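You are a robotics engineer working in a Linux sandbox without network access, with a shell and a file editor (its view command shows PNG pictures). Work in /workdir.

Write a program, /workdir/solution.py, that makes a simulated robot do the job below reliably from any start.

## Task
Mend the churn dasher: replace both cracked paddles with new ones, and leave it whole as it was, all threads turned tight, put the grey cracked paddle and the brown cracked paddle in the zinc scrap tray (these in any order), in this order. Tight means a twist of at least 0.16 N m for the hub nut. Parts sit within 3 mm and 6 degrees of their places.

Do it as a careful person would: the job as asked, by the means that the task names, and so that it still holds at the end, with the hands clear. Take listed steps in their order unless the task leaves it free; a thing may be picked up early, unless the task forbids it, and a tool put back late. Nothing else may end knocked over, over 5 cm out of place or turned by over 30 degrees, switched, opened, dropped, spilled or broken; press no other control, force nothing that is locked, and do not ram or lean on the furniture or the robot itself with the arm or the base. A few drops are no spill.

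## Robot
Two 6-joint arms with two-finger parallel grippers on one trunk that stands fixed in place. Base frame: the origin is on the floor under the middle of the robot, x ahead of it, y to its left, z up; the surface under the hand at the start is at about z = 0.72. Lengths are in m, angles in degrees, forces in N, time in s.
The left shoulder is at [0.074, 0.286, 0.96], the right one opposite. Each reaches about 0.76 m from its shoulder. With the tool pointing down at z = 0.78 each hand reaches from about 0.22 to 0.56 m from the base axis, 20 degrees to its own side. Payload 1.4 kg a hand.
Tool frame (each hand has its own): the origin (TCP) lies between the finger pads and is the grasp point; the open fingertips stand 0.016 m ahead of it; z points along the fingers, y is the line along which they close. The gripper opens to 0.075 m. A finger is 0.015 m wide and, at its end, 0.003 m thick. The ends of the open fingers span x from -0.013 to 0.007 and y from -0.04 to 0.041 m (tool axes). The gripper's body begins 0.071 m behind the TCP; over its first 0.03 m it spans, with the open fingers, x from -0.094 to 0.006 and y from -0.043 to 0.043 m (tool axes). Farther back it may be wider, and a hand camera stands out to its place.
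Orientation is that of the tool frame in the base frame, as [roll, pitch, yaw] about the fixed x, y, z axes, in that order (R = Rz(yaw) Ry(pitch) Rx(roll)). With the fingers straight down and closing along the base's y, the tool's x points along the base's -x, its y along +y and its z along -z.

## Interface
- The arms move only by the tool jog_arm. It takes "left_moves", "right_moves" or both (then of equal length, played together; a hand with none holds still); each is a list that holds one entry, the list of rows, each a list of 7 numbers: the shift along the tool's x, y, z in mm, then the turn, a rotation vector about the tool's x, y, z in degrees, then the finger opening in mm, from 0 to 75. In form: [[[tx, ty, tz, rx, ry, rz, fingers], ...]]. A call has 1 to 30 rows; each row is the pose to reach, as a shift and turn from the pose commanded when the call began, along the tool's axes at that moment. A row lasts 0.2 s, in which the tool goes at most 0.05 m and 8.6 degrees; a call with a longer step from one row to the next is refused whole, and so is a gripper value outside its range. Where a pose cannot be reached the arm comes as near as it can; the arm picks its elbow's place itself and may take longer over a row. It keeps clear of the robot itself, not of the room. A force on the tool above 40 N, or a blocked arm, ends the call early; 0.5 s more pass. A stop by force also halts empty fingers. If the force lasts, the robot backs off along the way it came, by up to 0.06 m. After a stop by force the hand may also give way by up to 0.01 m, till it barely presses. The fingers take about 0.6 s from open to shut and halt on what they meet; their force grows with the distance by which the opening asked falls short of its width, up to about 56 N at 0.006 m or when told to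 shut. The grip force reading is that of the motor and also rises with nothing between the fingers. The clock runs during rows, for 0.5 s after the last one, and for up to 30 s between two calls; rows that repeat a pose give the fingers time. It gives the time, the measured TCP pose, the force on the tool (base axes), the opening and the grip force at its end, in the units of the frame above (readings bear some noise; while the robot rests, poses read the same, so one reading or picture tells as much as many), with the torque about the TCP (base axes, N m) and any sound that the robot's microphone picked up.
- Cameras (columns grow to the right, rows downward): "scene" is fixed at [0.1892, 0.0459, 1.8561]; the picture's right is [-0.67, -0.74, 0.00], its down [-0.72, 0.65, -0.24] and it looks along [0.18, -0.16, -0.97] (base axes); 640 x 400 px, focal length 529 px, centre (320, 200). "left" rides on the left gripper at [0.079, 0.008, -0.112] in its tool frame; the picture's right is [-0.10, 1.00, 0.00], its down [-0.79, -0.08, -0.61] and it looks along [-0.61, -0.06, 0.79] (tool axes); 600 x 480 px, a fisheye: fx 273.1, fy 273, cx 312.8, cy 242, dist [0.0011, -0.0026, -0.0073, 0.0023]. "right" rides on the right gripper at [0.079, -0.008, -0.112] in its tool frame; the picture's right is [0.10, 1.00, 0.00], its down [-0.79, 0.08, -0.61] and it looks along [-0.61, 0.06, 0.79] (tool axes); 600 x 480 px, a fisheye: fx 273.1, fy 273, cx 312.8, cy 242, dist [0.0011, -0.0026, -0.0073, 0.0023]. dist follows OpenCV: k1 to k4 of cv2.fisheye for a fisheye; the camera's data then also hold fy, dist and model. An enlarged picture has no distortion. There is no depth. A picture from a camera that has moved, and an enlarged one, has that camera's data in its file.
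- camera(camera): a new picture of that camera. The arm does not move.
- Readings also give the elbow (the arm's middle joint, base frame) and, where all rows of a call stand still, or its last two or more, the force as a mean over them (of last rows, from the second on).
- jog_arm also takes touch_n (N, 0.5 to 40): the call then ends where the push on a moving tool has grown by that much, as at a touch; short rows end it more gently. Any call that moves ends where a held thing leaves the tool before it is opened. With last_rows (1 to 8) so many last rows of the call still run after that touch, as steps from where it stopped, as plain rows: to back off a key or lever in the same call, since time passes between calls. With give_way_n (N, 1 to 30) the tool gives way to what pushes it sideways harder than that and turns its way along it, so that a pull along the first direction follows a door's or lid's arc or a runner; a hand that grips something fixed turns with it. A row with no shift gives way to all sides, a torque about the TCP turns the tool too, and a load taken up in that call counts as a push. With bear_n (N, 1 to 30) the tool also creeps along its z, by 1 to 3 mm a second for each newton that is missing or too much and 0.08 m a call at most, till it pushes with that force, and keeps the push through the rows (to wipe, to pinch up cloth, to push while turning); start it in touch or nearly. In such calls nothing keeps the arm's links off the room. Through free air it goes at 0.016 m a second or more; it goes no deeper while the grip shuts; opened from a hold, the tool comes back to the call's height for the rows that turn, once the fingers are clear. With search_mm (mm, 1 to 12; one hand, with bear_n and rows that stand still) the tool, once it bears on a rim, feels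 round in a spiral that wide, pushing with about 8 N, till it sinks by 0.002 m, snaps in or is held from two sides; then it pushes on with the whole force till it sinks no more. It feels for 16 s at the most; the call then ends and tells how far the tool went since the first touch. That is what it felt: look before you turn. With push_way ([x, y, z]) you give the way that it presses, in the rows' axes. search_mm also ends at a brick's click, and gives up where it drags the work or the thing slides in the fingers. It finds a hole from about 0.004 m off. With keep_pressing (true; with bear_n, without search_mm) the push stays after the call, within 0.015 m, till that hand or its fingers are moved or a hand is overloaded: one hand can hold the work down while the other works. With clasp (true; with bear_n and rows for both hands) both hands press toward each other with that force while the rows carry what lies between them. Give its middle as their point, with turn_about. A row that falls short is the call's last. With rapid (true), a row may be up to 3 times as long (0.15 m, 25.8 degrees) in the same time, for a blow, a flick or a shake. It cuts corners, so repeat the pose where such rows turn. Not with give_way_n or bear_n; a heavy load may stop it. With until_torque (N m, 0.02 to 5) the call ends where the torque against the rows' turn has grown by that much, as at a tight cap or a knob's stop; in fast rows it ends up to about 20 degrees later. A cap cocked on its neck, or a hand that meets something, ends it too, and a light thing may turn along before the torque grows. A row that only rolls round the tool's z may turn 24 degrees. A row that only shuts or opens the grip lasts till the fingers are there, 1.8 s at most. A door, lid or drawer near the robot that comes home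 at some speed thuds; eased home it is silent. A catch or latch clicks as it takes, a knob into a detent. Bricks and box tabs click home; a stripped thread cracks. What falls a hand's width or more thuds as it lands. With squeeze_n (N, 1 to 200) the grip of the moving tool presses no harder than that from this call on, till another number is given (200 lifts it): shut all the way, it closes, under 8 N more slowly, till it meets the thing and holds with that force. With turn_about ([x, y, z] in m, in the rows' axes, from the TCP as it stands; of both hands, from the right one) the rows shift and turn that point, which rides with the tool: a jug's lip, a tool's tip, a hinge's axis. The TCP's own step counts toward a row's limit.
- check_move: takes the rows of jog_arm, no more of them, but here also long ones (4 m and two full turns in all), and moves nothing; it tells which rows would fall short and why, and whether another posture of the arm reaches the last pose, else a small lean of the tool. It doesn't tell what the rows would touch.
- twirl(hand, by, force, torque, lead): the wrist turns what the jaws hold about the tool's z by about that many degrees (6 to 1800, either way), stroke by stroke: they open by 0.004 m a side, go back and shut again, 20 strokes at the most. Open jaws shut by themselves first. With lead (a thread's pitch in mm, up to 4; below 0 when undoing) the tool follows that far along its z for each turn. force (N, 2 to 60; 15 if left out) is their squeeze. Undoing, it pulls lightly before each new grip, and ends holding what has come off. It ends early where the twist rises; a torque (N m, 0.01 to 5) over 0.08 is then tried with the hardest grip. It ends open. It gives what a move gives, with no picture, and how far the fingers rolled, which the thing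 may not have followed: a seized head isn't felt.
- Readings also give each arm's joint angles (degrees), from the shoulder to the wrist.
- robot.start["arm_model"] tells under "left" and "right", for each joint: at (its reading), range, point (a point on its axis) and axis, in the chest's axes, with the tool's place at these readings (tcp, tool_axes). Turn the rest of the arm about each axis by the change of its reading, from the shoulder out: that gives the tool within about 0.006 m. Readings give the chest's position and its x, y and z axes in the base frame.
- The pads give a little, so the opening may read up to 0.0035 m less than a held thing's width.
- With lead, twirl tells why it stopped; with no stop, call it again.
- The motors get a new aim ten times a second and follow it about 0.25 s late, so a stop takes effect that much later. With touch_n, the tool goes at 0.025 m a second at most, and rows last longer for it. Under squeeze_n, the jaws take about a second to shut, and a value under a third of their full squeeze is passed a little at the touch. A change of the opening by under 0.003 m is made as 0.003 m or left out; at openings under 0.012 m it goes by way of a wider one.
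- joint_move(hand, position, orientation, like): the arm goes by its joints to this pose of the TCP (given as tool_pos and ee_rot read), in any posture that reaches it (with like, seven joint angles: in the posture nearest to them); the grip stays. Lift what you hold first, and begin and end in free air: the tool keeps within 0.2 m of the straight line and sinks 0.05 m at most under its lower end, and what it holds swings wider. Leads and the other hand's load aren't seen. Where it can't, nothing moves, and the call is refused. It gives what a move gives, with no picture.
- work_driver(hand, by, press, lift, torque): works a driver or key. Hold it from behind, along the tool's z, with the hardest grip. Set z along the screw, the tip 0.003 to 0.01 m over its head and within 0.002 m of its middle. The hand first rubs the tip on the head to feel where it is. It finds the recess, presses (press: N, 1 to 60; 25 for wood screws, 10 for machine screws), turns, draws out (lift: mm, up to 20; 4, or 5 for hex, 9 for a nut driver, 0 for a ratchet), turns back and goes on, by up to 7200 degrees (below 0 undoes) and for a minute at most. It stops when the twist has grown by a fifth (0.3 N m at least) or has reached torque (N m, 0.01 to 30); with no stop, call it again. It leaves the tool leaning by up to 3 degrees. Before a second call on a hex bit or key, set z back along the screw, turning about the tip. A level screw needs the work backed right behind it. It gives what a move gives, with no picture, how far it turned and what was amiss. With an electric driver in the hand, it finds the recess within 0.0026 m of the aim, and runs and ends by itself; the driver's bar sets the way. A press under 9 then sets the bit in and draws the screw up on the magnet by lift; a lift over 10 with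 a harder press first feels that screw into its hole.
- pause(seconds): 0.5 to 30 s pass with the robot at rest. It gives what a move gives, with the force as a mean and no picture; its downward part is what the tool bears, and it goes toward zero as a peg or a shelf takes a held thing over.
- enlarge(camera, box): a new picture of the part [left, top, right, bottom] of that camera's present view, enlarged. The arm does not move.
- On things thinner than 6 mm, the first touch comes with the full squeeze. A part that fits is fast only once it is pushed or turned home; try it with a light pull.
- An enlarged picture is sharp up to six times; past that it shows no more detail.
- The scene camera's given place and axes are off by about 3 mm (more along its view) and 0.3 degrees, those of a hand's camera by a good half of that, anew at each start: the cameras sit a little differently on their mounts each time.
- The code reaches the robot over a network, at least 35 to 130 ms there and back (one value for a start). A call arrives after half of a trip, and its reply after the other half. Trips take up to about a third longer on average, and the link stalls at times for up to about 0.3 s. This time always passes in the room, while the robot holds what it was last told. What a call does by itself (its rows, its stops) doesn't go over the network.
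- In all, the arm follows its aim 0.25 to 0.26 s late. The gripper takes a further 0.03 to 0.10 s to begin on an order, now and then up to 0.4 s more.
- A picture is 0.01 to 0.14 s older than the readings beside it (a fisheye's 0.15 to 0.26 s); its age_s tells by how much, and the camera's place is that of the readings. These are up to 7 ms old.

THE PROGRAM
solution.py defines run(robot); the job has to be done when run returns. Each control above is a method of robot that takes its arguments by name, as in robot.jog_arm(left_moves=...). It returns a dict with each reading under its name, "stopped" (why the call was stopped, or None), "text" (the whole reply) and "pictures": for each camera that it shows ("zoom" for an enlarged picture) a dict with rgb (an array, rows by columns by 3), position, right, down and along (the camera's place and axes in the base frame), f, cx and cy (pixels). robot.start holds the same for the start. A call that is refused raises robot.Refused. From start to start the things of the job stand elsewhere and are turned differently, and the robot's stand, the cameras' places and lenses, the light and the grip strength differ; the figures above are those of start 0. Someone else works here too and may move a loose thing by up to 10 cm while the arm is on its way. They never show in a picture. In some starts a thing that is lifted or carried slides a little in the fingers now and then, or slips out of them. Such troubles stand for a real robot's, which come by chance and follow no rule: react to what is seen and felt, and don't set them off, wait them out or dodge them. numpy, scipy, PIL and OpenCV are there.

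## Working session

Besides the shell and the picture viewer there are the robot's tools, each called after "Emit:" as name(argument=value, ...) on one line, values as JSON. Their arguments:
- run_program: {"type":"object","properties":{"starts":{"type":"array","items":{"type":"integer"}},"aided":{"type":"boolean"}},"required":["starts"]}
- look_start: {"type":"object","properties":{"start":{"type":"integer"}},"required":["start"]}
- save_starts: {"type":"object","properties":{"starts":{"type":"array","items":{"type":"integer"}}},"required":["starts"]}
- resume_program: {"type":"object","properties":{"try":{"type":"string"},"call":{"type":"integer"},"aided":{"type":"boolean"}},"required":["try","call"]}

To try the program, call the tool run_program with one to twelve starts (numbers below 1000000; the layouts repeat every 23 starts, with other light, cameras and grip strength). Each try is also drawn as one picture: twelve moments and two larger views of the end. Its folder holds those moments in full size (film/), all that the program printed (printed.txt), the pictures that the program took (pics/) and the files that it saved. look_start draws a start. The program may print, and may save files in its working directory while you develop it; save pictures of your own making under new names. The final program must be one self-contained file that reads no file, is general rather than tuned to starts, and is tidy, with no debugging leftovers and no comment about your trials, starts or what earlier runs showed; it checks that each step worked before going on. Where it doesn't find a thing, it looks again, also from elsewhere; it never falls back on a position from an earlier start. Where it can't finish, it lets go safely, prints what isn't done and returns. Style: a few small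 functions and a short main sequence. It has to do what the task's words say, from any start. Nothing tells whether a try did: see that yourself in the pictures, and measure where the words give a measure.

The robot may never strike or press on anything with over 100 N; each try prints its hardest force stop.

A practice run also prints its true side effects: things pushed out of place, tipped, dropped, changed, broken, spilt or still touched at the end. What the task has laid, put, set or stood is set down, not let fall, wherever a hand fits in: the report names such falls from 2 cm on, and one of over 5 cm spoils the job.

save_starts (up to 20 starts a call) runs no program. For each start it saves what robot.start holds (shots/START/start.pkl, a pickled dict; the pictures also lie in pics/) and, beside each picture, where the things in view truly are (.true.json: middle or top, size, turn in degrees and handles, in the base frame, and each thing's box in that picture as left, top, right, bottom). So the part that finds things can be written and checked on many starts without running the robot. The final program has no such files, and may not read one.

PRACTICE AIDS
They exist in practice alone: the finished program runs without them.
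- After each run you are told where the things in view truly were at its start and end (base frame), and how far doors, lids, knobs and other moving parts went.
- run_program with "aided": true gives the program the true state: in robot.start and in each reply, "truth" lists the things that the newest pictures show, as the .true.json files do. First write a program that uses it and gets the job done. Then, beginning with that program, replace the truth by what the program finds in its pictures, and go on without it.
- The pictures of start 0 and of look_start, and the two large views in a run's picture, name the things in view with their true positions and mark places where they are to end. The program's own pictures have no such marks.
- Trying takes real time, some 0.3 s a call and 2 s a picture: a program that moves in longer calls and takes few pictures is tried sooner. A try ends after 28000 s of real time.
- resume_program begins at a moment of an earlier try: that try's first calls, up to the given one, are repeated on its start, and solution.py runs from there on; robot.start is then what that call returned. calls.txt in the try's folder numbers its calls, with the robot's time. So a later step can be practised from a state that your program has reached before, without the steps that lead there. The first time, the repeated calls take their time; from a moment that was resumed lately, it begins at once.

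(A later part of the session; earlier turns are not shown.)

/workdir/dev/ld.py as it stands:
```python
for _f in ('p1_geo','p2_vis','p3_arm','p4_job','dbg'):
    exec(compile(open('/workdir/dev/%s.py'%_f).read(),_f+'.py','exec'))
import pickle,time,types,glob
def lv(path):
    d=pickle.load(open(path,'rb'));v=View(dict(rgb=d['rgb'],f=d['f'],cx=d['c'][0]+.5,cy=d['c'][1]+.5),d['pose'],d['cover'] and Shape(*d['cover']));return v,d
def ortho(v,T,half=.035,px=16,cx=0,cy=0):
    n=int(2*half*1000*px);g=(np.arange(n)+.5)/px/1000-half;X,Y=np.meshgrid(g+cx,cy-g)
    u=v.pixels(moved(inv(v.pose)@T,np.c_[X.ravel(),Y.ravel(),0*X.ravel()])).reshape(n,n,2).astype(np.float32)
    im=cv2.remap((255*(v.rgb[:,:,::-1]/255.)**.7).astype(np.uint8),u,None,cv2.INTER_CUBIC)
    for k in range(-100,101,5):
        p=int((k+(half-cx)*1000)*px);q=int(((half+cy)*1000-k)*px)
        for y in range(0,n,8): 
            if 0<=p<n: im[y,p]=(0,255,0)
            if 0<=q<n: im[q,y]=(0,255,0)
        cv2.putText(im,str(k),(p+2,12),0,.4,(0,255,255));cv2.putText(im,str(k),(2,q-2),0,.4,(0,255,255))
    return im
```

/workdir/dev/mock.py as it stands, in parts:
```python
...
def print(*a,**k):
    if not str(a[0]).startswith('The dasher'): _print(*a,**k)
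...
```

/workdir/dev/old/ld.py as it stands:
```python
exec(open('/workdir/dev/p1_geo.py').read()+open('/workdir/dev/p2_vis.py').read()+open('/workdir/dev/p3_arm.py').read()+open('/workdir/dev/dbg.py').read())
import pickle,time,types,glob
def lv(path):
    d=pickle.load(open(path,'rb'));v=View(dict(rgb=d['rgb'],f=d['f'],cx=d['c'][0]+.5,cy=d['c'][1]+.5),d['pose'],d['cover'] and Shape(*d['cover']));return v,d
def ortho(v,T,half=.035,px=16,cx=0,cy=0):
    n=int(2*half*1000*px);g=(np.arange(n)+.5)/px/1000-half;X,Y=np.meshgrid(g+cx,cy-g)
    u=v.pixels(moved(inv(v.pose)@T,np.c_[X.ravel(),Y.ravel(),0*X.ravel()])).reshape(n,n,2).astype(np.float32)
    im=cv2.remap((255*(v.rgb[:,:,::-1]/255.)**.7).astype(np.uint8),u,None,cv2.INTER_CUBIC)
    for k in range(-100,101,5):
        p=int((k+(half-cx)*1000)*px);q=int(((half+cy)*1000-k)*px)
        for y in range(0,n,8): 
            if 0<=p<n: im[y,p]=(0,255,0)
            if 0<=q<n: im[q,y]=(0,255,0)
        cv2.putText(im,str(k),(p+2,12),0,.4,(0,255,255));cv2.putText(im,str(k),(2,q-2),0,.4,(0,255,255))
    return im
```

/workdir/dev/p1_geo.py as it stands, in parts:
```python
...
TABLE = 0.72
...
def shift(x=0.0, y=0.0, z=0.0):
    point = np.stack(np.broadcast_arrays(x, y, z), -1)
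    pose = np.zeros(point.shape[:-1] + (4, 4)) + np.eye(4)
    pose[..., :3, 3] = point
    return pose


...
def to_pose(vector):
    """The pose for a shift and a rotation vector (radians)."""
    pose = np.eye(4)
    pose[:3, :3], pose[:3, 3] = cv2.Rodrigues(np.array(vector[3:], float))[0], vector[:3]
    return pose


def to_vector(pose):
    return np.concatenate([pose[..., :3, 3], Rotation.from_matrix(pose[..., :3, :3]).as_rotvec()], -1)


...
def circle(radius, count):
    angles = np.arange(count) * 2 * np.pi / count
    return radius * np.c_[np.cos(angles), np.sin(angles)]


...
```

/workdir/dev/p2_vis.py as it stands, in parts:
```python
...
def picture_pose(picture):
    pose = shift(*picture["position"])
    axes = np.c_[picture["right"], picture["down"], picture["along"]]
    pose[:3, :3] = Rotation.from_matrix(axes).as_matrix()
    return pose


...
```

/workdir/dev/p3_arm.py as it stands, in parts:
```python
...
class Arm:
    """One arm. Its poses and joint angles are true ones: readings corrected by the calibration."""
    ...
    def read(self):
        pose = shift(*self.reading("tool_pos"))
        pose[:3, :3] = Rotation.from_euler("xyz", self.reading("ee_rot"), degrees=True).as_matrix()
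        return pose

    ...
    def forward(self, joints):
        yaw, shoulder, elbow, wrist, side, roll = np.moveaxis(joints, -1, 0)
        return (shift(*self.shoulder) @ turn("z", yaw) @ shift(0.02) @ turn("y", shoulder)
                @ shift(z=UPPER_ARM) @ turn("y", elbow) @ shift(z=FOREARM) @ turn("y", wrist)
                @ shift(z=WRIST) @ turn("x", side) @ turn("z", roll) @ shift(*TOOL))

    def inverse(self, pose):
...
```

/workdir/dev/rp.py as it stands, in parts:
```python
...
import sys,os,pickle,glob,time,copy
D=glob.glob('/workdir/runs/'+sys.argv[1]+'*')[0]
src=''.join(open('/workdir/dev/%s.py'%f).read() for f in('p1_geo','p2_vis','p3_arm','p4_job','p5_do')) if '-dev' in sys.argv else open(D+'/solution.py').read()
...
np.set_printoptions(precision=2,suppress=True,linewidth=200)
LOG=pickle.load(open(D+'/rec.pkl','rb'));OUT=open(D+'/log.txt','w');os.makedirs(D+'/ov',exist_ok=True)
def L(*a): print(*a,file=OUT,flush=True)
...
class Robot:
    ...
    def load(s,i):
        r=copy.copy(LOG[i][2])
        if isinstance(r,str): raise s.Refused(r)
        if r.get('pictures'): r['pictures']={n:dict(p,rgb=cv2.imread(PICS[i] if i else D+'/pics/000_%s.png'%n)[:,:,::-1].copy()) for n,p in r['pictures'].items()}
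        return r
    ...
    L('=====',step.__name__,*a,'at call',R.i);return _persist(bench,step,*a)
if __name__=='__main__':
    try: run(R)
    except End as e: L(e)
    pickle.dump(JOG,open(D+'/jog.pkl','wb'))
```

```bash
cd /workdir/dev; awk '/===== screw_on_nut/{p=1} p' ../runs/011_start3/log.txt | cut -c1-225 | awk '!/stroke</ || NR%4==0 || /stopped/'
```

```text
===== screw_on_nut at call 170
171 258.6 r travel<pick<screw_on_nut 18 [438.9 -435.8 794.4|-180.0 16.7 -111.4] lag (-0.3 0.5 2.4|-0.6 -0.0 -0.1) F [-4.  2.  0.] Mz -0.01 op 59.8   
  LOOK hub nut  #172 [0.6  0.58 0.55] n128 d(-1.7 1.7 -1.5|-0.3 0.2 -0.5)  TRUE-EST [7. 2. 3.] yaw -47.0/-112 tilt 0/1 cpu 0.2 
173 260.1 r move<pick<screw_on_nut 3 [442.8 -433.0 770.2|-179.7 16.9 -111.6] lag (2.3 -5.4 6.2|-0.8 -0.6 0.1) F [-0. -1.  1.] Mz 0.04 op 59.8   
174 261.3 r move<pick<screw_on_nut 3 [442.2 -421.0 742.5|179.9 16.9 -112.0] lag (2.3 -5.8 5.9|-0.8 -0.8 0.1) F [-0. -0.  2.] Mz 0.04 op 59.8   
175 262.4 r fingers<pick<screw_on_nut 1 [441.3 -420.1 741.1|179.6 17.0 -112.2] lag (1.4 -4.9 4.4|-0.6 -0.6 -0.1) F [-1. -0.  2.] Mz -0.02 op 30.3   
176 263.6 r pick<screw_on_nut 3 [432.1 -416.8 756.8|177.5 16.9 -112.8] lag (-6.6 -2.0 -8.4|-0.2 1.3 0.1) F [-1.  1. -2.] Mz 0.02 op 30.3   TRUE-EST [7. 2. 1.] yaw -47.0/-112 tilt 2/3
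  INSPECT hub nut  #177 [0.25 0.15 0.14] n98 d(1.4 3.8 0.9|9.0 -3.4 -0.4)  TRUE-EST [ 6. -0.  0.] yaw -47.0/-112 tilt 2/9 cpu 0.2 
178 267.0 r travel<mate<screw_on_nut 13 [449.0 -231.2 918.9|-179.4 8.9 -119.5] lag (-0.5 -2.6 1.2|0.2 -0.2 -0.0) F [-1.  0.  0.] Mz 0.03 op 30.3   TRUE-EST [ 5. -3. -0.] yaw -54.0/-120 tilt 8/1
  LOOK dasher  #179 [0.67 0.25 0.24] n616 d(-1.8 0.3 -1.9|-0.1 0.3 0.0)  TRUE-EST [ 6. -3. -0.] yaw -90.0/1 tilt 0/0 cpu 0.5 off [-0.1  1.  -1.1  2.7 -0.4 -1.5] mount (1.8 2.3 3.9|0.4 0.3 0.0)
180 268.7 r move<mate<screw_on_nut 2 [450.4 -227.2 911.0|-179.3 9.2 -119.1] lag (1.6 -1.5 6.4|0.7 -1.0 0.2) F [2. 0. 1.] Mz 0.01 op 29.8   TRUE-EST [ 6. -3. -0.] yaw -49.0/-119 tilt 8/1
  INSPECT hub nut  #181 [0.25 0.21 0.19] n98 d(0.4 0.6 -0.0|1.6 -1.1 0.0)  TRUE-EST [ 6. -3. -0.] yaw -49.0/-119 tilt 8/3 cpu 0.2 
182 270.2 r move<mate<screw_on_nut 3 [446.4 -228.6 894.5|179.5 5.9 -119.6] lag (-0.1 -1.7 2.7|0.6 -0.2 0.1) F [-3.  1.  2.] Mz 0.05 op 29.8   TRUE-EST [ 6. -3.  0.] yaw -49.0/-120 tilt 11/1
183 270.9 r move<mate<screw_on_nut 1 [446.6 -228.4 894.9|179.6 5.8 -119.6] lag (-1.8 -1.8 -0.5|0.3 0.5 -0.0) F [-2. -1. -1.] Mz 0.06 op 29.8   TRUE-EST [ 6. -3. -0.] yaw -49.0/-120 tilt 11/1
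184 271.7 r move<mate<screw_on_nut 1 [447.5 -228.3 895.2|179.8 6.0 -119.5] lag (-2.5 -1.8 -3.5|0.2 1.0 -0.1) F [-1. -1. -1.] Mz 0.01 op 29.8   TRUE-EST [ 7. -3. -0.] yaw -49.0/-119 tilt 11/1
185 272.8 r mate<screw_on_nut 3 [452.4 -227.0 892.7|-179.3 6.8 -119.4] lag (2.3 -0.5 12.3|0.4 -0.2 -0.1) F [4. 1. 8.] Mz 0.03 op 29.8   TRUE-EST [ 5. -3.  1.] yaw -50.0/-120 tilt 10/1
186 289.6 r feel_round<mate<screw_on_nut 1 [451.1 -226.6 892.7|-175.1 10.0 -118.3] lag (0.7 -0.1 12.8|1.3 -5.3 0.4) F [-3. -2.  6.] Mz 0.06 op 29.8   TRUE-EST [ 7. -4.  1.] yaw -49.0/-119 tilt 9/6
187 290.5 r move<mate<screw_on_nut 2 [446.6 -227.2 889.0|179.4 5.4 -119.2] lag (-1.7 1.2 -17.1|-0.6 1.1 0.3) F [-2. -0. -2.] Mz 0.03 op 29.8   TRUE-EST [ 9. -3.  1.] yaw -49.0/-119 tilt 12/1
  INSPECT hub nut  #188 [0.24 0.23 0.19] n98 d(0.1 0.2 -0.1|0.4 -0.3 0.0)  TRUE-EST [ 9. -3.  1.] yaw -49.0/-119 tilt 12/1 cpu 0.2 
189 291.8 r move<mate<screw_on_nut 2 [447.1 -228.5 893.7|179.1 5.0 -119.6] lag (-2.5 1.2 -21.7|-0.9 2.4 0.3) F [-2. -1. -1.] Mz 0.01 op 29.8   TRUE-EST [ 8. -1.  0.] yaw -49.0/-119 tilt 12/1
190 292.6 r move<mate<screw_on_nut 1 [446.9 -228.8 895.0|179.1 5.1 -119.6] lag (-3.7 0.8 -25.0|-1.2 3.6 0.2) F [ 5.  1. -0.] Mz 0.00 op 29.8   TRUE-EST [ 7. -1. -0.] yaw -49.0/-119 tilt 12/1
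191 293.5 r move<mate<screw_on_nut 1 [440.3 -230.1 897.6|178.5 4.7 -119.8] lag (-11.6 -0.9 -26.0|-1.5 5.5 0.1) F [ 1.  0. -1.] Mz 0.03 op 29.8   TRUE-EST [ 6. -2. -1.] yaw -49.0/-120 tilt 13/2
192 294.6 r mate<screw_on_nut 3 [439.5 -230.5 895.1|178.9 5.0 -119.7] lag (-13.6 -1.5 -10.6|-1.4 5.0 0.1) F [4. 1. 6.] Mz 0.06 op 29.8   TRUE-EST [ 6. -1.  1.] yaw -49.0/-120 tilt 12/2
193 311.4 r feel_round<mate<screw_on_nut 1 [436.9 -227.5 892.9|-176.5 8.9 -119.1] lag (-16.4 1.5 -12.1|-0.1 -0.9 0.1) F [-3. -0.  4.] Mz 0.07 op 29.8   TRUE-EST [ 7. -4.  1.] yaw -50.0/-119 tilt 9/5
194 312.3 r move<mate<screw_on_nut 2 [439.1 -227.9 894.6|178.2 3.8 -119.8] lag (-9.3 0.5 -11.9|-0.9 2.6 -0.2) F [-4. -1.  1.] Mz -0.01 op 29.8   TRUE-EST [ 8. -3.  1.] yaw -49.0/-120 tilt 13/3
  INSPECT hub nut  #195 [0.22 0.2  0.19] n99 d(0.2 0.4 -0.3|0.7 -0.5 -0.0)  TRUE-EST [ 8. -3.  2.] yaw -49.0/-120 tilt 13/2 cpu 0.2 
196 313.6 r move<mate<screw_on_nut 2 [440.9 -229.1 894.7|178.4 3.9 -119.9] lag (-16.6 0.0 -16.5|-1.1 4.6 -0.6) F [-2.  0.  1.] Mz -0.03 op 29.8   TRUE-EST [ 6. -2.  2.] yaw -49.0/-120 tilt 13/2
197 314.5 r move<mate<screw_on_nut 2 [443.1 -228.8 895.1|178.3 4.0 -119.8] lag (-21.6 -0.2 -20.8|-1.1 6.6 -0.7) F [1. 1. 0.] Mz -0.07 op 29.8   TRUE-EST [ 5. -1.  1.] yaw -49.0/-120 tilt 13/2
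198 315.5 r move<mate<screw_on_nut 2 [450.7 -227.5 894.7|179.8 5.1 -119.6] lag (-19.1 0.8 -25.3|-0.9 6.7 -0.8) F [ 2.  1. -0.] Mz -0.01 op 29.8   TRUE-EST [ 5. -1. -0.] yaw -49.0/-120 tilt 12/0
199 316.6 r mate<screw_on_nut 3 [449.4 -228.6 888.2|-179.6 5.1 -119.6] lag (-21.4 -0.5 -13.8|-1.2 6.1 -0.9) F [3. 2. 7.] Mz 0.00 op 29.8   TRUE-EST [ 5. -1.  1.] yaw -49.0/-120 tilt 11/0
200 317.6 r fingers<release<mate<screw_on_nut 1 [449.7 -228.2 884.0|-179.4 5.3 -119.4] lag (-21.1 -0.1 -18.0|-1.1 5.9 -0.7) F [1. 1. 1.] Mz -0.04 op 59.8   
201 318.7 r back_off<release<mate<screw_on_nut 3 [448.2 -229.7 922.6|179.7 4.3 -119.6] lag (-18.2 2.8 -33.1|-1.4 7.9 -0.8) F [-1. -0. -2.] Mz -0.06 op 59.8   
  LOOK dasher  #202 [0.6] n783 d(0.4 -1.8 1.6|0.1 -0.0 -0.2)  TRUE-EST [ 5. -2. -1.] yaw -90.0/0 tilt 0/0 cpu 0.5 off [-0.1  1.2 -1.2  2.6 -0.4 -1.5] mount (1.8 2.7 3.9|0.4 0.3 0.0)
  GAUGE hub nut  #203 [0.55 0.54 0.22] n130 d(0.2 0.3 5.2|-0.1 0.4 0.0) => 5.2 TRUE-EST [ 4. -2.  1.] yaw -50.0/-120 tilt 0/0 cpu 0.2 
204 321.8 r travel<reach_nut<tighten<screw_on_ 8 [415.6 -224.7 902.8|-178.8 10.8 179.5] lag (-18.7 3.2 -22.6|-1.0 7.2 0.5) F [ 1.  0. -1.] Mz 0.04 op 59.8   TRUE-EST [ 4. -2.  1.] yaw -50.0/-120 tilt 0/0
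  LOOK dasher  #205 [0.52 0.3 ] n671 d(1.7 -1.5 -1.0|0.2 -0.4 -0.6)  TRUE-EST [ 4. -0. -0.] yaw -90.0/-0 tilt 0/0 cpu 0.5 off [-0.1  1.2 -1.2  2.7 -0.4 -1.5] mount (1.9 2.6 3.8|0.4 0.2 -0.0)
  GAUGE hub nut  #206 [0.51 0.23 0.19] n125 d(1.0 0.2 7.4|0.0 1.0 -0.0) => 7.4 TRUE-EST [ 4.  0. -0.] yaw -50.0/-0 tilt 0/0 cpu 0.1 
207 323.8 r move<reach_nut<tighten<screw_on_nu 3 [448.7 -228.4 895.5|-179.9 18.8 178.1] lag (-18.5 3.8 -21.8|-0.8 6.4 -0.2) F [-0.  1.  1.] Mz -0.05 op 59.8   TRUE-EST [ 4.  0. -0.] yaw -50.0/-0 tilt 0/0
209 326.3 r move<stroke<tighten<screw_on_nut 1 [451.9 -232.0 888.4|-179.8 17.7 -65.0] lag (-21.5 -1.6 -21.9|-1.2 5.9 -1.1) F [-6. -0. -1.] Mz -0.08 op 59.8   TRUE-EST [ 4.  0. -0.] yaw -50.0/-0 tilt 0/0
213 337.7 r stroke<tighten<screw_on_nut 10 [452.0 -229.5 887.2|-180.0 17.9 -64.8] lag (-21.5 1.0 -21.7|-1.1 6.1 -0.8) F [-6. -0. -2.] Mz -0.04 op 59.8   TRUE-EST [ 4.  0. -2.] yaw -108.0/-0 tilt 0/0
217 348.9 r stroke<tighten<screw_on_nut 10 [451.4 -229.5 885.0|179.9 17.9 -64.6] lag (-22.2 1.0 -22.4|-1.2 6.2 -0.6) F [-5. -1. -1.] Mz -0.06 op 60.0   TRUE-EST [ 4.  0. -3.] yaw -165.0/-0 tilt 0/0
221 360.4 r stroke<tighten<screw_on_nut 10 [451.1 -229.9 883.7|-179.9 17.9 -64.8] lag (-22.6 0.6 -22.2|-1.1 6.0 -0.9) F [-0.  1.  0.] Mz -0.07 op 60.4   TRUE-EST [ 4.  0. -5.] yaw 130.0/-0 tilt 0/0
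225 371.7 r stroke<tighten<screw_on_nut 10 [450.7 -229.4 882.4|-180.0 17.7 -64.9] lag (-23.1 1.1 -22.1|-1.2 6.1 -0.9) F [-6. -0. -1.] Mz -0.06 op 59.8   TRUE-EST [ 4.  0. -6.] yaw 84.0/-0 tilt 0/0
229 382.9 r stroke<tighten<screw_on_nut 10 [451.1 -229.7 881.7|-180.0 18.0 -64.5] lag (-22.8 0.7 -21.3|-1.1 6.2 -0.5) F [-5. -1. -1.] Mz -0.08 op 60.2   TRUE-EST [ 4.  0. -8.] yaw 16.0/-0 tilt 0/0
232 390.1 r stroke<tighten<screw_on_nut 10 [450.9 -226.6 878.2|180.0 18.3 -119.3] lag (-2.3 -0.3 2.5|-7.3 -0.7 155.0) F [-2.  0.  1.] Mz -0.02 op 30.1 stopped in row 4 (right hand): the torque grew by the amount asked; the co
233 391.0 r fingers<tighten<screw_on_nut 1 [451.0 -227.1 878.2|180.0 18.3 -119.4] lag (0.1 -0.5 0.0|-0.0 0.0 -0.1) F [-0. -0. -0.] Mz 0.03 op 60.2   TRUE-EST [ 4.  0. -9.] yaw 135.0/-0 tilt 0/0
234 392.4 r back_off<tighten<screw_on_nut 4 [459.5 -240.1 939.3|-176.1 20.4 -117.9] lag (-3.8 2.5 -9.1|-0.5 2.0 -0.4) F [-1. -0. -2.] Mz -0.03 op 60.2   TRUE-EST [ 4.  0. -9.] yaw 135.0/-0 tilt 0/0
235 394.5 r travel<reach_nut<tighten<screw_on_ 8 [434.0 -229.6 921.4|-179.9 16.8 178.7] lag (-0.5 -1.8 -3.0|-0.1 1.2 -0.1) F [6. 0. 2.] Mz 0.08 op 60.2   TRUE-EST [ 4.  0. -9.] yaw 135.0/-0 tilt 0/0
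  LOOK dasher  #236 [0.55 0.27] n716 d(2.0 1.6 -0.6|-0.1 0.3 -0.1)  TRUE-EST [ 2. -2.  0.] yaw -90.0/-0 tilt 0/0 cpu 0.5 off [-0.   1.1 -1.2  2.7 -0.4 -1.5] mount (1.9 2.4 3.8|0.4 0.2 -0.0)
  GAUGE hub nut  #237 [0.52 0.17 0.15] n127 d(-0.9 -0.0 0.3|0.2 0.5 -0.0) => 0.3 TRUE-EST [ 2. -2. -1.] yaw 135.0/-0 tilt 0/0 cpu 0.1 
238 396.6 r move<reach_nut<tighten<screw_on_nu 4 [449.4 -226.2 892.7|179.8 18.8 178.5] lag (0.3 -0.0 5.8|0.1 0.4 -0.3) F [ 0. -1.  1.] Mz 0.04 op 60.2   TRUE-EST [ 2. -2. -1.] yaw 135.0/-0 tilt 0/0
239 397.3 r move<tighten<screw_on_nut 1 [447.5 -228.0 881.7|179.9 18.4 178.4] lag (-0.4 0.1 6.0|0.2 -0.0 -0.7) F [-1.  0.  1.] Mz -0.03 op 60.2   TRUE-EST [ 2. -2. -1.] yaw 135.0/-0 tilt 0/0
240 398.8 r fingers<tighten<screw_on_nut 1 [447.0 -228.3 880.7|-179.7 18.4 178.8] lag (-0.9 -0.2 5.0|-0.1 -0.1 -0.4) F [-1.  0.  1.] Mz -0.05 op 30.3   TRUE-EST [ 2. -2. -1.] yaw 135.0/-0 tilt 0/0
241 399.7 r tighten<screw_on_nut 2 [446.3 -226.9 880.4|-179.8 18.5 173.1] lag (-0.2 0.5 5.4|0.1 0.3 2.0) F [-1. -1.  2.] Mz 0.36 op 29.8   TRUE-EST [ 2. -2. -1.] yaw 135.0/-0 tilt 0/0
242 400.5 r tighten<screw_on_nut 1 [446.2 -226.9 880.4|-179.9 18.5 171.0] lag (-0.3 0.0 5.4|0.1 0.2 4.0) F [-1. -2.  3.] Mz 0.64 op 29.6   TRUE-EST [ 2. -2. -1.] yaw 135.0/-0 tilt 0/0
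243 401.6 r fingers<tighten<screw_on_nut 1 [447.0 -226.2 880.3|179.8 18.9 167.6] lag (0.5 0.7 5.4|0.4 -0.2 0.7) F [-1. -1.  1.] Mz 0.08 op 59.7   TRUE-EST [ 2. -2. -1.] yaw 135.0/-0 tilt 0/0
244 402.8 r back_off<tighten<screw_on_nut 3 [428.2 -225.0 914.0|-179.6 17.7 167.9] lag (-3.1 -2.2 -7.9|-0.2 1.7 -0.2) F [-0.  0. -2.] Mz 0.03 op 59.7   TRUE-EST [ 2. -2. -1.] yaw 135.0/-0 tilt 0/0
===== scrap 1 at call 244
245 406.6 r travel<pick<scrap 16 [312.9 -395.2 815.4|176.9 -59.8 63.3] lag (-2.5 -0.8 2.7|-1.6 0.4 0.4) F [0. 1. 1.] Mz 0.05 op 74.6   
  LOOK brown paddle  #246 [0.32 0.27 0.19] n217 d(-13.5 -2.2 1.0|0.9 1.0 -6.6) NONE TRUE-EST [-1.  2. -4.] yaw 150.0/150 tilt 0/1 cpu 0.2 
!!! the brown paddle is not where it was
247 410.4 r travel<overlook<outlooks<find 14 [337.9 -349.9 918.7|179.8 13.8 169.2] lag (-4.2 0.1 -1.5|0.4 1.2 -0.7) F [-1. -1. -0.] Mz -0.03 op 74.6   
  FIND brown paddle  #248 [0.77 0.74 0.66] n54 d(-128.0 71.0 39.0|86.1 -31.0 -30.8) #249 [0.75 0.74 0.19] n49 d(39.0 18.8 -39.0|98.4 1.4 71.2)  TRUE-EST [ -9. -62.  83.] yaw 45.0/-133 tilt 0/90 cpu 6.7 [495.9 -136.2 726.0|-90
250 421.7 r travel<pick<scrap 21 [460.4 -111.3 780.4|-176.7 -27.0 -45.3] lag (-2.1 -2.3 2.1|0.6 0.7 -0.7) F [-1. -2.  2.] Mz -0.02 op 74.6   
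  LOOK brown paddle  #251 [0.1  0.07 0.05] n152 d(-39.0 -15.6 -0.2|0.0 0.0 -0.8) NONE TRUE-EST [ -9. -62.  83.] yaw 45.0/-133 tilt 0/90 cpu 0.2 
!!! the brown paddle is not where it was
251 421.7 r travel<overlook<outlooks<find 14 [460.4 -111.3 780.4|-176.7 -27.0 -45.3] lag (-38.5 24.3 -138.3|-53.2 5.1 106.3) F [-1. -2.  2.] Mz -0.02 op 74.6   
  FIND brown paddle  raised TRUE-EST [ -9. -62.  83.] yaw 45.0/-133 tilt 0/90 cpu 0.0 [495.9 -136.2 726.0|-90.0 3.0 -133.0]
end at 251 of 252 (jog_arm)
```

```bash
cd /workdir/dev; cat > t12.py <<'E'
import sys,pickle,glob,re
exec(open('ld.py').read().replace(",'dbg'",""))
np.set_printoptions(precision=2,suppress=True,linewidth=200)
from scipy.optimize import least_squares
def data(run,hub,upto=999):
    D='/workdir/runs/'+run;LOG=pickle.load(open(D+'/rec.pkl','rb'));J={j['i']:j for j in pickle.load(open(D+'/jog.pkl','rb'))}
    st=dict(LOG[0][2]);rb=types.SimpleNamespace(start=st);a=Arm(rb,'right',st);out=[]
    for f in sorted(glob.glob(D+'/ov/*look_dasher.pkl')):
        i=int(f.split('/')[-1][:3]);d=pickle.load(open(f,'rb'))
        if i>upto or d['score']<.45: continue
        j=J[max(k for k in J if k<i and J[k]['side']=='right')];pic=LOG[i][2]['pictures']['zoom']
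        qp=a.inverse(picture_pose(pic)@inv(a.given_mount));seen=inv(d['pose'])@d['fit']
        out.append(dict(i=i,q=j['q1'],qp=qp,seen=seen,j=j,age=pic.get('age_s'),dt=LOG[i][2].get('time_s',0)-LOG[j['i']][2]['time_s']))
    return a,out
if __name__=='__main__':
  for run,hub,upto in (('011_start3',shift(.455,-.23,TABLE),999),('011_start11',shift(.555,-.28,TABLE),20)):
    a,S=data(run,hub,upto)
    def res(p,key,show=False):
        r=[]
        for s in S:
            q=s[key]+p[:6];v=np.sign(s['j']['cmd'][-1]-s[key])
            C=a.forward(q)@a.given_mount@to_pose(np.r_[p[6:9]*1e-3,np.radians(p[9:12])])
            e=to_vector(inv(hub@shift(z=.13))@C@s['seen']@shift(z=.13))*np.repeat([1e3,57.3],3);r.append(e*[1,1,1,4,4,4])
            if show: print(s['i'],e,'q',s[key].round(0),'creep',(s['qp']-s['q']).round(2),'lagq',(s['j']['cmd'][-1]-s['q']).round(1),s['age'],s['j']['who'][1:3])
        return np.r_[np.ravel(r),p[:6]/5,p[6:9]/3,p[9:12]/.3]
    for key in('q','qp'):
        p=least_squares(res,np.zeros(12),args=(key,)).x;print(run,key,p,'rms',np.sqrt((res(p,key)[:-12].reshape(-1,6)**2).mean(0))/[1,1,1,4,4,4])
    res(p,key,True)
E
python3 t12.py
```

```text
011_start3 q [-0.47  1.76 -2.1   2.92 -0.39 -1.65  2.03  2.73  4.49  0.43  0.2   0.09] rms [1.18 1.52 1.65 0.15 0.27 0.42]
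011_start3 qp [-0.28  1.73 -1.95  2.88 -0.4  -1.5   0.85  3.44  4.55  0.34  0.14  0.07] rms [1.15 1.45 1.66 0.13 0.25 0.43]
10 [ 0.19  0.78 -1.09  0.28 -0.06  0.23] q [10. 27. 68. 77. 12. 54.] creep [-0.04  0.2  -0.32  0.07 -0.06 -0.07] lagq [ 0.2  0.5 -0.4 -0.4  0.4  0.5] 0.226 ['sweep', 'swing']
12 [-0.24  1.47  0.86  0.14 -0.05  0.65] q [11. 23. 75. 66.  1.  3.] creep [-0.03 -0.    0.03  0.05  0.04  0.  ] lagq [ 0.2 -0.9  0.5 -0.3 -0.7 -0.8] 0.209 ['sweep', 'swing']
14 [-0.55  1.11  0.61  0.15 -0.22  0.67] q [ 10.  23.  73.  72. -12. -54.] creep [-0.16 -0.27  0.42 -0.18  0.08 -0.14] lagq [ 0.1  0.6 -0.8  0.6 -0.3 -0.2] 0.206 ['sweep', 'swing']
16 [ 0.63 -1.62  1.4   0.07 -0.22 -0.57] q [ 10.  17.  84.  59.  -4. -12.] creep [-0.05 -0.05  0.12  0.    0.03 -0.05] lagq [-0.3 -0.6  0.2 -0.1  0.5  0.5] 0.226 ['sweep', 'swing']
53 [-1.07  0.67 -2.69  0.04  0.3   0.2 ] q [  2.  10. 100.  51. -13. -40.] creep [-0.07 -0.1   0.23 -0.11  0.04 -0.06] lagq [0.4 0.7 0.  0.1 0.2 0.5] 0.214 ['sweep', 'swing']
68 [-0.54  1.68 -3.21 -0.08  0.2   0.31] q [26. 15. 96. 55. 28. 70.] creep [-0.08  0.33 -0.32 -0.03 -0.05 -0.05] lagq [ 0.2  0.8  0.2 -0.1  0.4  0.4] 0.217 ['sweep', 'swing']
119 [-0.49 -1.16 -1.5  -0.09  0.55 -0.4 ] q [  4.   8.  88.  62. -15. -37.] creep [-0.1  -0.14  0.25 -0.12  0.06 -0.09] lagq [-0.2  0.3  0.5 -0.1 -0.3 -0.3] 0.211 ['sweep', 'swing']
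131 [ 2.05 -1.92  3.18 -0.05 -0.44 -0.15] q [ -3.   5. 111.  40. -22. -41.] creep [-0.09  0.02  0.09 -0.04  0.01 -0.09] lagq [-0.1 -0.8 -0.7  0.2 -0.4 -0.3] 0.229 ['back_off', 'release']
161 [-0.91 -1.94 -0.02 -0.23  0.15 -0.24] q [23. 14. 81. 69. 27. 66.] creep [-0.1   0.27 -0.26 -0.08 -0.14 -0.12] lagq [-0.2  0.4  0.5  0.3  0.6  0.4] 0.234 ['sweep', 'swing']
169 [-0.53  1.63  1.88  0.02 -0.23  0.17] q [26. 17. 96. 55. 29. 71.] creep [-0.15  0.23 -0.26 -0.07 -0.11 -0.13] lagq [ 0.4 -0.5 -0.7  0.3  0.8  0.8] 0.203 ['back_off', 'release']
179 [-1.45  1.79 -0.68 -0.15 -0.06  0.27] q [ 12.  27.  70.  74.  -6. -47.] creep [-0.18 -0.29  0.51 -0.29  0.03 -0.21] lagq [ 0.4  0.5 -0.5  0.2  0.3  0.4] 0.226 ['sweep', 'swing']
202 [-1.35 -0.37  0.67 -0.08  0.03  0.09] q [ 13.  31.  63.  80.  -3. -46.] creep [-0.18 -0.24  0.44 -0.18  0.06 -0.22] lagq [-0.8 -4.4 -0.6 -2.9  0.2 -1.6] 0.225 ['back_off', 'release']
205 [ 0.09 -2.13  0.15  0.17 -0.3  -0.51] q [12. 21. 83. 64.  4. 14.] creep [-0.02  0.11 -0.11  0.06 -0.05 -0.04] lagq [-0.8 -3.7  0.5 -4.1  0.4 -0.5] 0.226 ['sweep', 'swing']
236 [ 2.63 -0.21 -0.23 -0.06 -0.05 -0.74] q [11. 18. 83. 61.  4. 13.] creep [ 0.06  0.08 -0.04  0.01  0.13  0.18] lagq [ 0.3 -1.   0.8 -1.   0.2  0.1] 0.224 ['sweep', 'swing']
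011_start11 q [ -0.67  -4.26   4.57  -3.71  -2.42  -3.42   2.89 -10.22   3.89   0.27  -0.04  -0.12] rms [2.27 0.87 2.29 0.29 0.29 0.07]
011_start11 qp [ -0.51  -4.41   4.69  -3.62  -2.37  -3.28   1.78 -10.16   4.4    0.18  -0.07  -0.12] rms [2.33 0.82 2.31 0.27 0.28 0.08]
10 [ 2.63  0.08  1.21 -0.41  0.2   0.  ] q [ 6. 45. 38. 82. 20. 55.] creep [-0.05  0.44 -0.64  0.21 -0.12 -0.04] lagq [ 0.   1.1 -0.9 -0.2  0.5  0.4] 0.167 ['sweep', 'swing']
12 [-0.59 -1.02  0.01  0.05  0.06 -0.09] q [ 3. 41. 50. 66.  1. -5.] creep [-0.03  0.02  0.06 -0.02  0.   -0.06] lagq [-0.2 -0.9  0.2 -0.2 -0.5 -0.7] 0.175 ['sweep', 'swing']
14 [ 3.04 -0.13  3.15  0.35  0.47 -0.08] q [ -0.  50.  30.  89. -18. -51.] creep [-0.11 -0.33  0.7  -0.43  0.07 -0.09] lagq [-0.2  1.2 -1.1  0.6 -0.4 -0.5] 0.167 ['sweep', 'swing']
16 [-2.27  1.27 -3.15 -0.09  0.21  0.11] q [ 3. 33. 65. 56.  2.  3.] creep [-0.04  0.06 -0.01 -0.05 -0.01 -0.06] lagq [ 0.3 -1.2  1.1 -0.7  0.5  0.7] 0.165 ['sweep', 'swing']
```

```bash
cd /workdir/dev; cat > t13.py <<'E'
import pickle,numpy as np,cv2
np.set_printoptions(precision=2,suppress=True,linewidth=200)
im=np.full((3*300,6*300,3),255,np.uint8)
for r,(run,side) in enumerate((('011_start3','right'),('011_start3','left'),('011_start11','right'))):
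    J=[j for j in pickle.load(open('/workdir/runs/%s/jog.pkl'%run,'rb')) if j['side']==side and not j['stop'] and not 186<=j['i']<=232]
    for k in range(6):
        cv2.line(im,(k*300,r*300+150),(k*300+290,r*300+150),(0,0,0));cv2.line(im,(k*300+150,r*300),(k*300+150,r*300+290),(0,0,0))
        for d in(-1,1): cv2.line(im,(k*300,r*300+150+70*d),(k*300+290,r*300+150+70*d),(220,220,220))
        for j in J:
            if j['who'][0] in('stroke','fingers') or j['who'][-2:-1]==['tighten']: continue
            c=j['cmd'][:,k];lag=c[-1]-j['q1'][k];mv=j['q1'][k]-j['q0'][k]
            last=c[-1]-c[max(0,len(c)-3)] if len(c)>3 else mv
            col=(0,0,255) if 'sweep' in j['who'] else (0,160,0) if j['holds'] else (255,0,0)
            cv2.circle(im,(int(k*300+150+np.arcsinh(last*2)*35),int(r*300+150-lag*70)),2,col,-1)
cv2.imwrite('/workdir/v/lag.png',im)
E
python3 t13.py
```

```text
(no output)
```

View /workdir/v/lag.png

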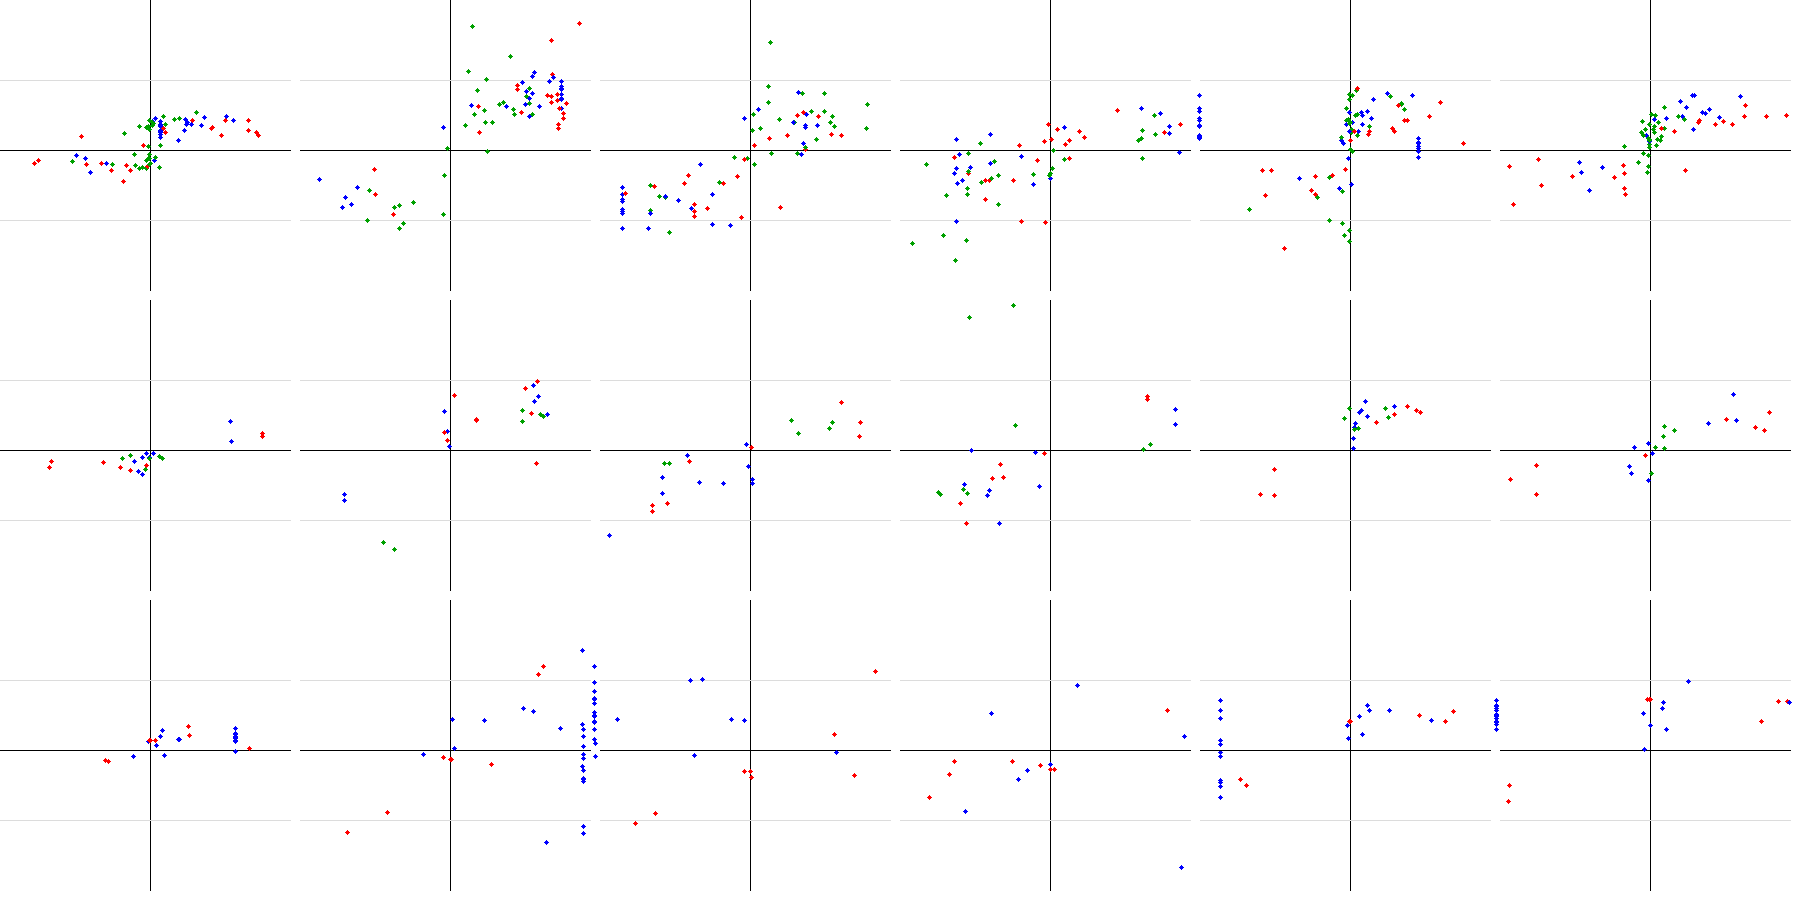

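```bash
cd /workdir/dev; cat > t14.py <<'E'
exec(open('t12.py').read().split("if __name__")[0])
run,hub='011_start3',shift(.455,-.23,TABLE)
a,S=data(run,hub)
J=[j for j in pickle.load(open('/workdir/runs/%s/jog.pkl'%run,'rb')) if j['side']=='right']
# direction of each joint's last motion
D=np.array([.3,.75,.65,.45,.5,.5])
for s in S:
    j=s['j'];q=j['q0'].copy();link=q.copy();off=0 if not 186<=j['i']<=232 else (j['cmd'][0]-j['q0'])
    for c in j['cmd']-off: q=np.clip(q,c-D,c+D);link=np.clip(link,q-.25,q+.25)
    s['dir']=(q-link)/.25
    s['lag']=(j['cmd'][-1]-s['qp']) if not 186<=j['i']<=232 else s['dir']*D
def res(p,mode,show=False):
    r=[]
    for s in S:
        h={'none':0,'dir':s['dir'],'lag':s['lag']/D,'sign':np.tanh(s['lag']/D*3)}[mode]
        q=s['q']+p[18]*(s['q']-s['qp'])+p[:6]-p[12:18]*h
        C=a.forward(q)@a.given_mount@to_pose(np.r_[p[6:9]*1e-3,np.radians(p[9:12])])
        e=to_vector(inv(hub@shift(z=.13))@C@s['seen']@shift(z=.13))*np.repeat([1e3,57.3],3);r.append(e*[1,1,1,4,4,4])
        if show: print(s['i'],e,s['dir'],s['lag'])
    return np.r_[np.ravel(r),p[:6]/5,p[6:9]/3,p[9:12]/.3,p[12:18]/1,p[18]]
for mode in('none','lag','sign','dir'):
    p=least_squares(res,np.zeros(19),args=(mode,)).x;print(mode,p[:6],p[6:12],p[12:],'rms',np.sqrt((res(p,mode)[:-19].reshape(-1,6)**2).mean(0))/[1,1,1,4,4,4])
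res(p,mode,True)
E
python3 t14.py
```

```text
none [-0.24  1.72 -1.92  2.87 -0.4  -1.47] [0.62 3.58 4.56 0.32 0.13 0.07] [ 0.    0.    0.    0.    0.    0.   -1.19] rms [1.15 1.43 1.66 0.13 0.25 0.43]
lag [-0.26  1.77 -2.02  2.9  -0.36 -1.53] [1.27 3.25 4.36 0.27 0.16 0.08] [ 0.22  0.19  0.17  0.17  0.1   0.12 -0.38] rms [0.83 0.82 0.87 0.12 0.2  0.31]
sign [-0.32  1.8  -2.08  2.94 -0.38 -1.56] [1.46 2.93 4.29 0.33 0.17 0.08] [ 0.24  0.19  0.13  0.14  0.03  0.07 -0.36] rms [1.01 0.84 0.96 0.12 0.18 0.31]
dir [-0.38  1.85 -2.01  2.82 -0.32 -1.52] [1.74 3.21 3.88 0.32 0.2  0.1 ] [ 0.25  0.18  0.09  0.11  0.11  0.22 -0.29] rms [0.95 0.75 0.96 0.12 0.16 0.28]
10 [-0.52 -0.56 -0.65  0.26 -0.01  0.13] [ 1.  1. -1. -1.  1.  1.] [ 0.26  0.33 -0.04 -0.51  0.49  0.55]
12 [-0.25 -0.34 -0.05  0.06  0.07  0.12] [ 1. -1.  1. -1. -1. -1.] [ 0.27 -0.93  0.45 -0.39 -0.7  -0.78]
14 [-0.45  0.74  1.    0.1  -0.28  0.4 ] [ 0.    0.79 -1.    1.   -1.   -1.  ] [ 0.22  0.89 -1.25  0.75 -0.37 -0.09]
16 [-0.09  0.45  0.58  0.08 -0.08 -0.13] [-1. -1.  1. -1.  1.  1.] [-0.25 -0.59  0.09 -0.11  0.45  0.54]
53 [ 0.01 -0.94 -0.81  0.09 -0.03  0.15] [1.   1.   1.   0.26 1.   1.  ] [ 0.5   0.78 -0.22  0.23  0.19  0.55]
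68 [-0.2   0.77 -1.69 -0.08  0.1   0.24] [ 1.  1.  1. -1.  1.  1.] [ 0.29  0.44  0.54 -0.11  0.47  0.42]
119 [ 0.43  0.19  0.24 -0.09  0.27 -0.43] [-1.  1.  1.  1. -1. -1.] [-0.1   0.45  0.29 -0.   -0.34 -0.25]
131 [ 0.95 -0.98  1.6  -0.09 -0.21 -0.18] [-1. -1. -1.  1. -1. -1.] [ 0.01 -0.84 -0.81  0.28 -0.41 -0.24]
161 [-0.03  0.82  1.71 -0.19 -0.17  0.15] [-1.  1.  1.  1.  1.  1.] [-0.1   0.1   0.75  0.35  0.78  0.52]
169 [-0.84  0.64  0.22 -0.15 -0.04  0.09] [ 1. -1. -1.  1.  1.  1.] [ 0.56 -0.76 -0.41  0.41  0.91  0.9 ]
179 [-0.91  0.57  0.1  -0.04 -0.16  0.17] [ 1.  1. -1.  1.  1.  1.] [ 0.6   0.8  -0.99  0.47  0.23  0.6 ]
202 [-1.76  0.12 -0.85 -0.11  0.21  0.05] [-0.18 -1.   -1.    1.    0.    0.  ] [-0.05 -0.75 -0.65  0.45  0.    0.  ]
205 [-0.81 -0.02 -0.62  0.15 -0.15 -0.1 ] [-1. -1.  1. -1.  1.  1.] [-0.3  -0.75  0.65 -0.45  0.5   0.5 ]
236 [ 2.36 -1.69 -1.02 -0.03  0.12 -0.71] [ 1. -1.  1. -1.  1.  1.] [ 0.26 -1.07  0.85 -1.02  0.08 -0.04]
```

```bash
cd /workdir/runs/011_start3/ov; python3 /workdir/dev/mont.py /workdir/v/m.png 3 074*.jpg 076*.jpg 117*.jpg 121*.jpg 177*.jpg 181*.jpg; python3 -c "
import cv2;print(cv2.imread('/workdir/v/m.png').shape)"; cat /workdir/dev/mont.py
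```

```text
(1280, 1920, 3)
import sys,cv2,numpy as np
out=sys.argv[1]; cols=int(sys.argv[2]); fs=sys.argv[3:]
raw=[cv2.imread(f) for f in fs]; H=max(i.shape[0] for i in raw); W=max(i.shape[1] for i in raw)
ims=[]
for f,im in zip(fs,raw):
    c=np.zeros((H,W,3),np.uint8); c[:im.shape[0],:im.shape[1]]=im
    cv2.putText(c,'/'.join(f.split('/')[-3:]).replace('/pics',''),(3,14),0,0.5,(0,255,255),1); ims.append(c)
while len(ims)%cols: ims.append(np.zeros_like(ims[0]))
M=np.vstack([np.hstack(ims[i:i+cols]) for i in range(0,len(ims),cols)])
if M.shape[1]>1920: M=cv2.resize(M,None,fx=1920/M.shape[1],fy=1920/M.shape[1],interpolation=cv2.INTER_AREA)
cv2.imwrite(out,M)
```

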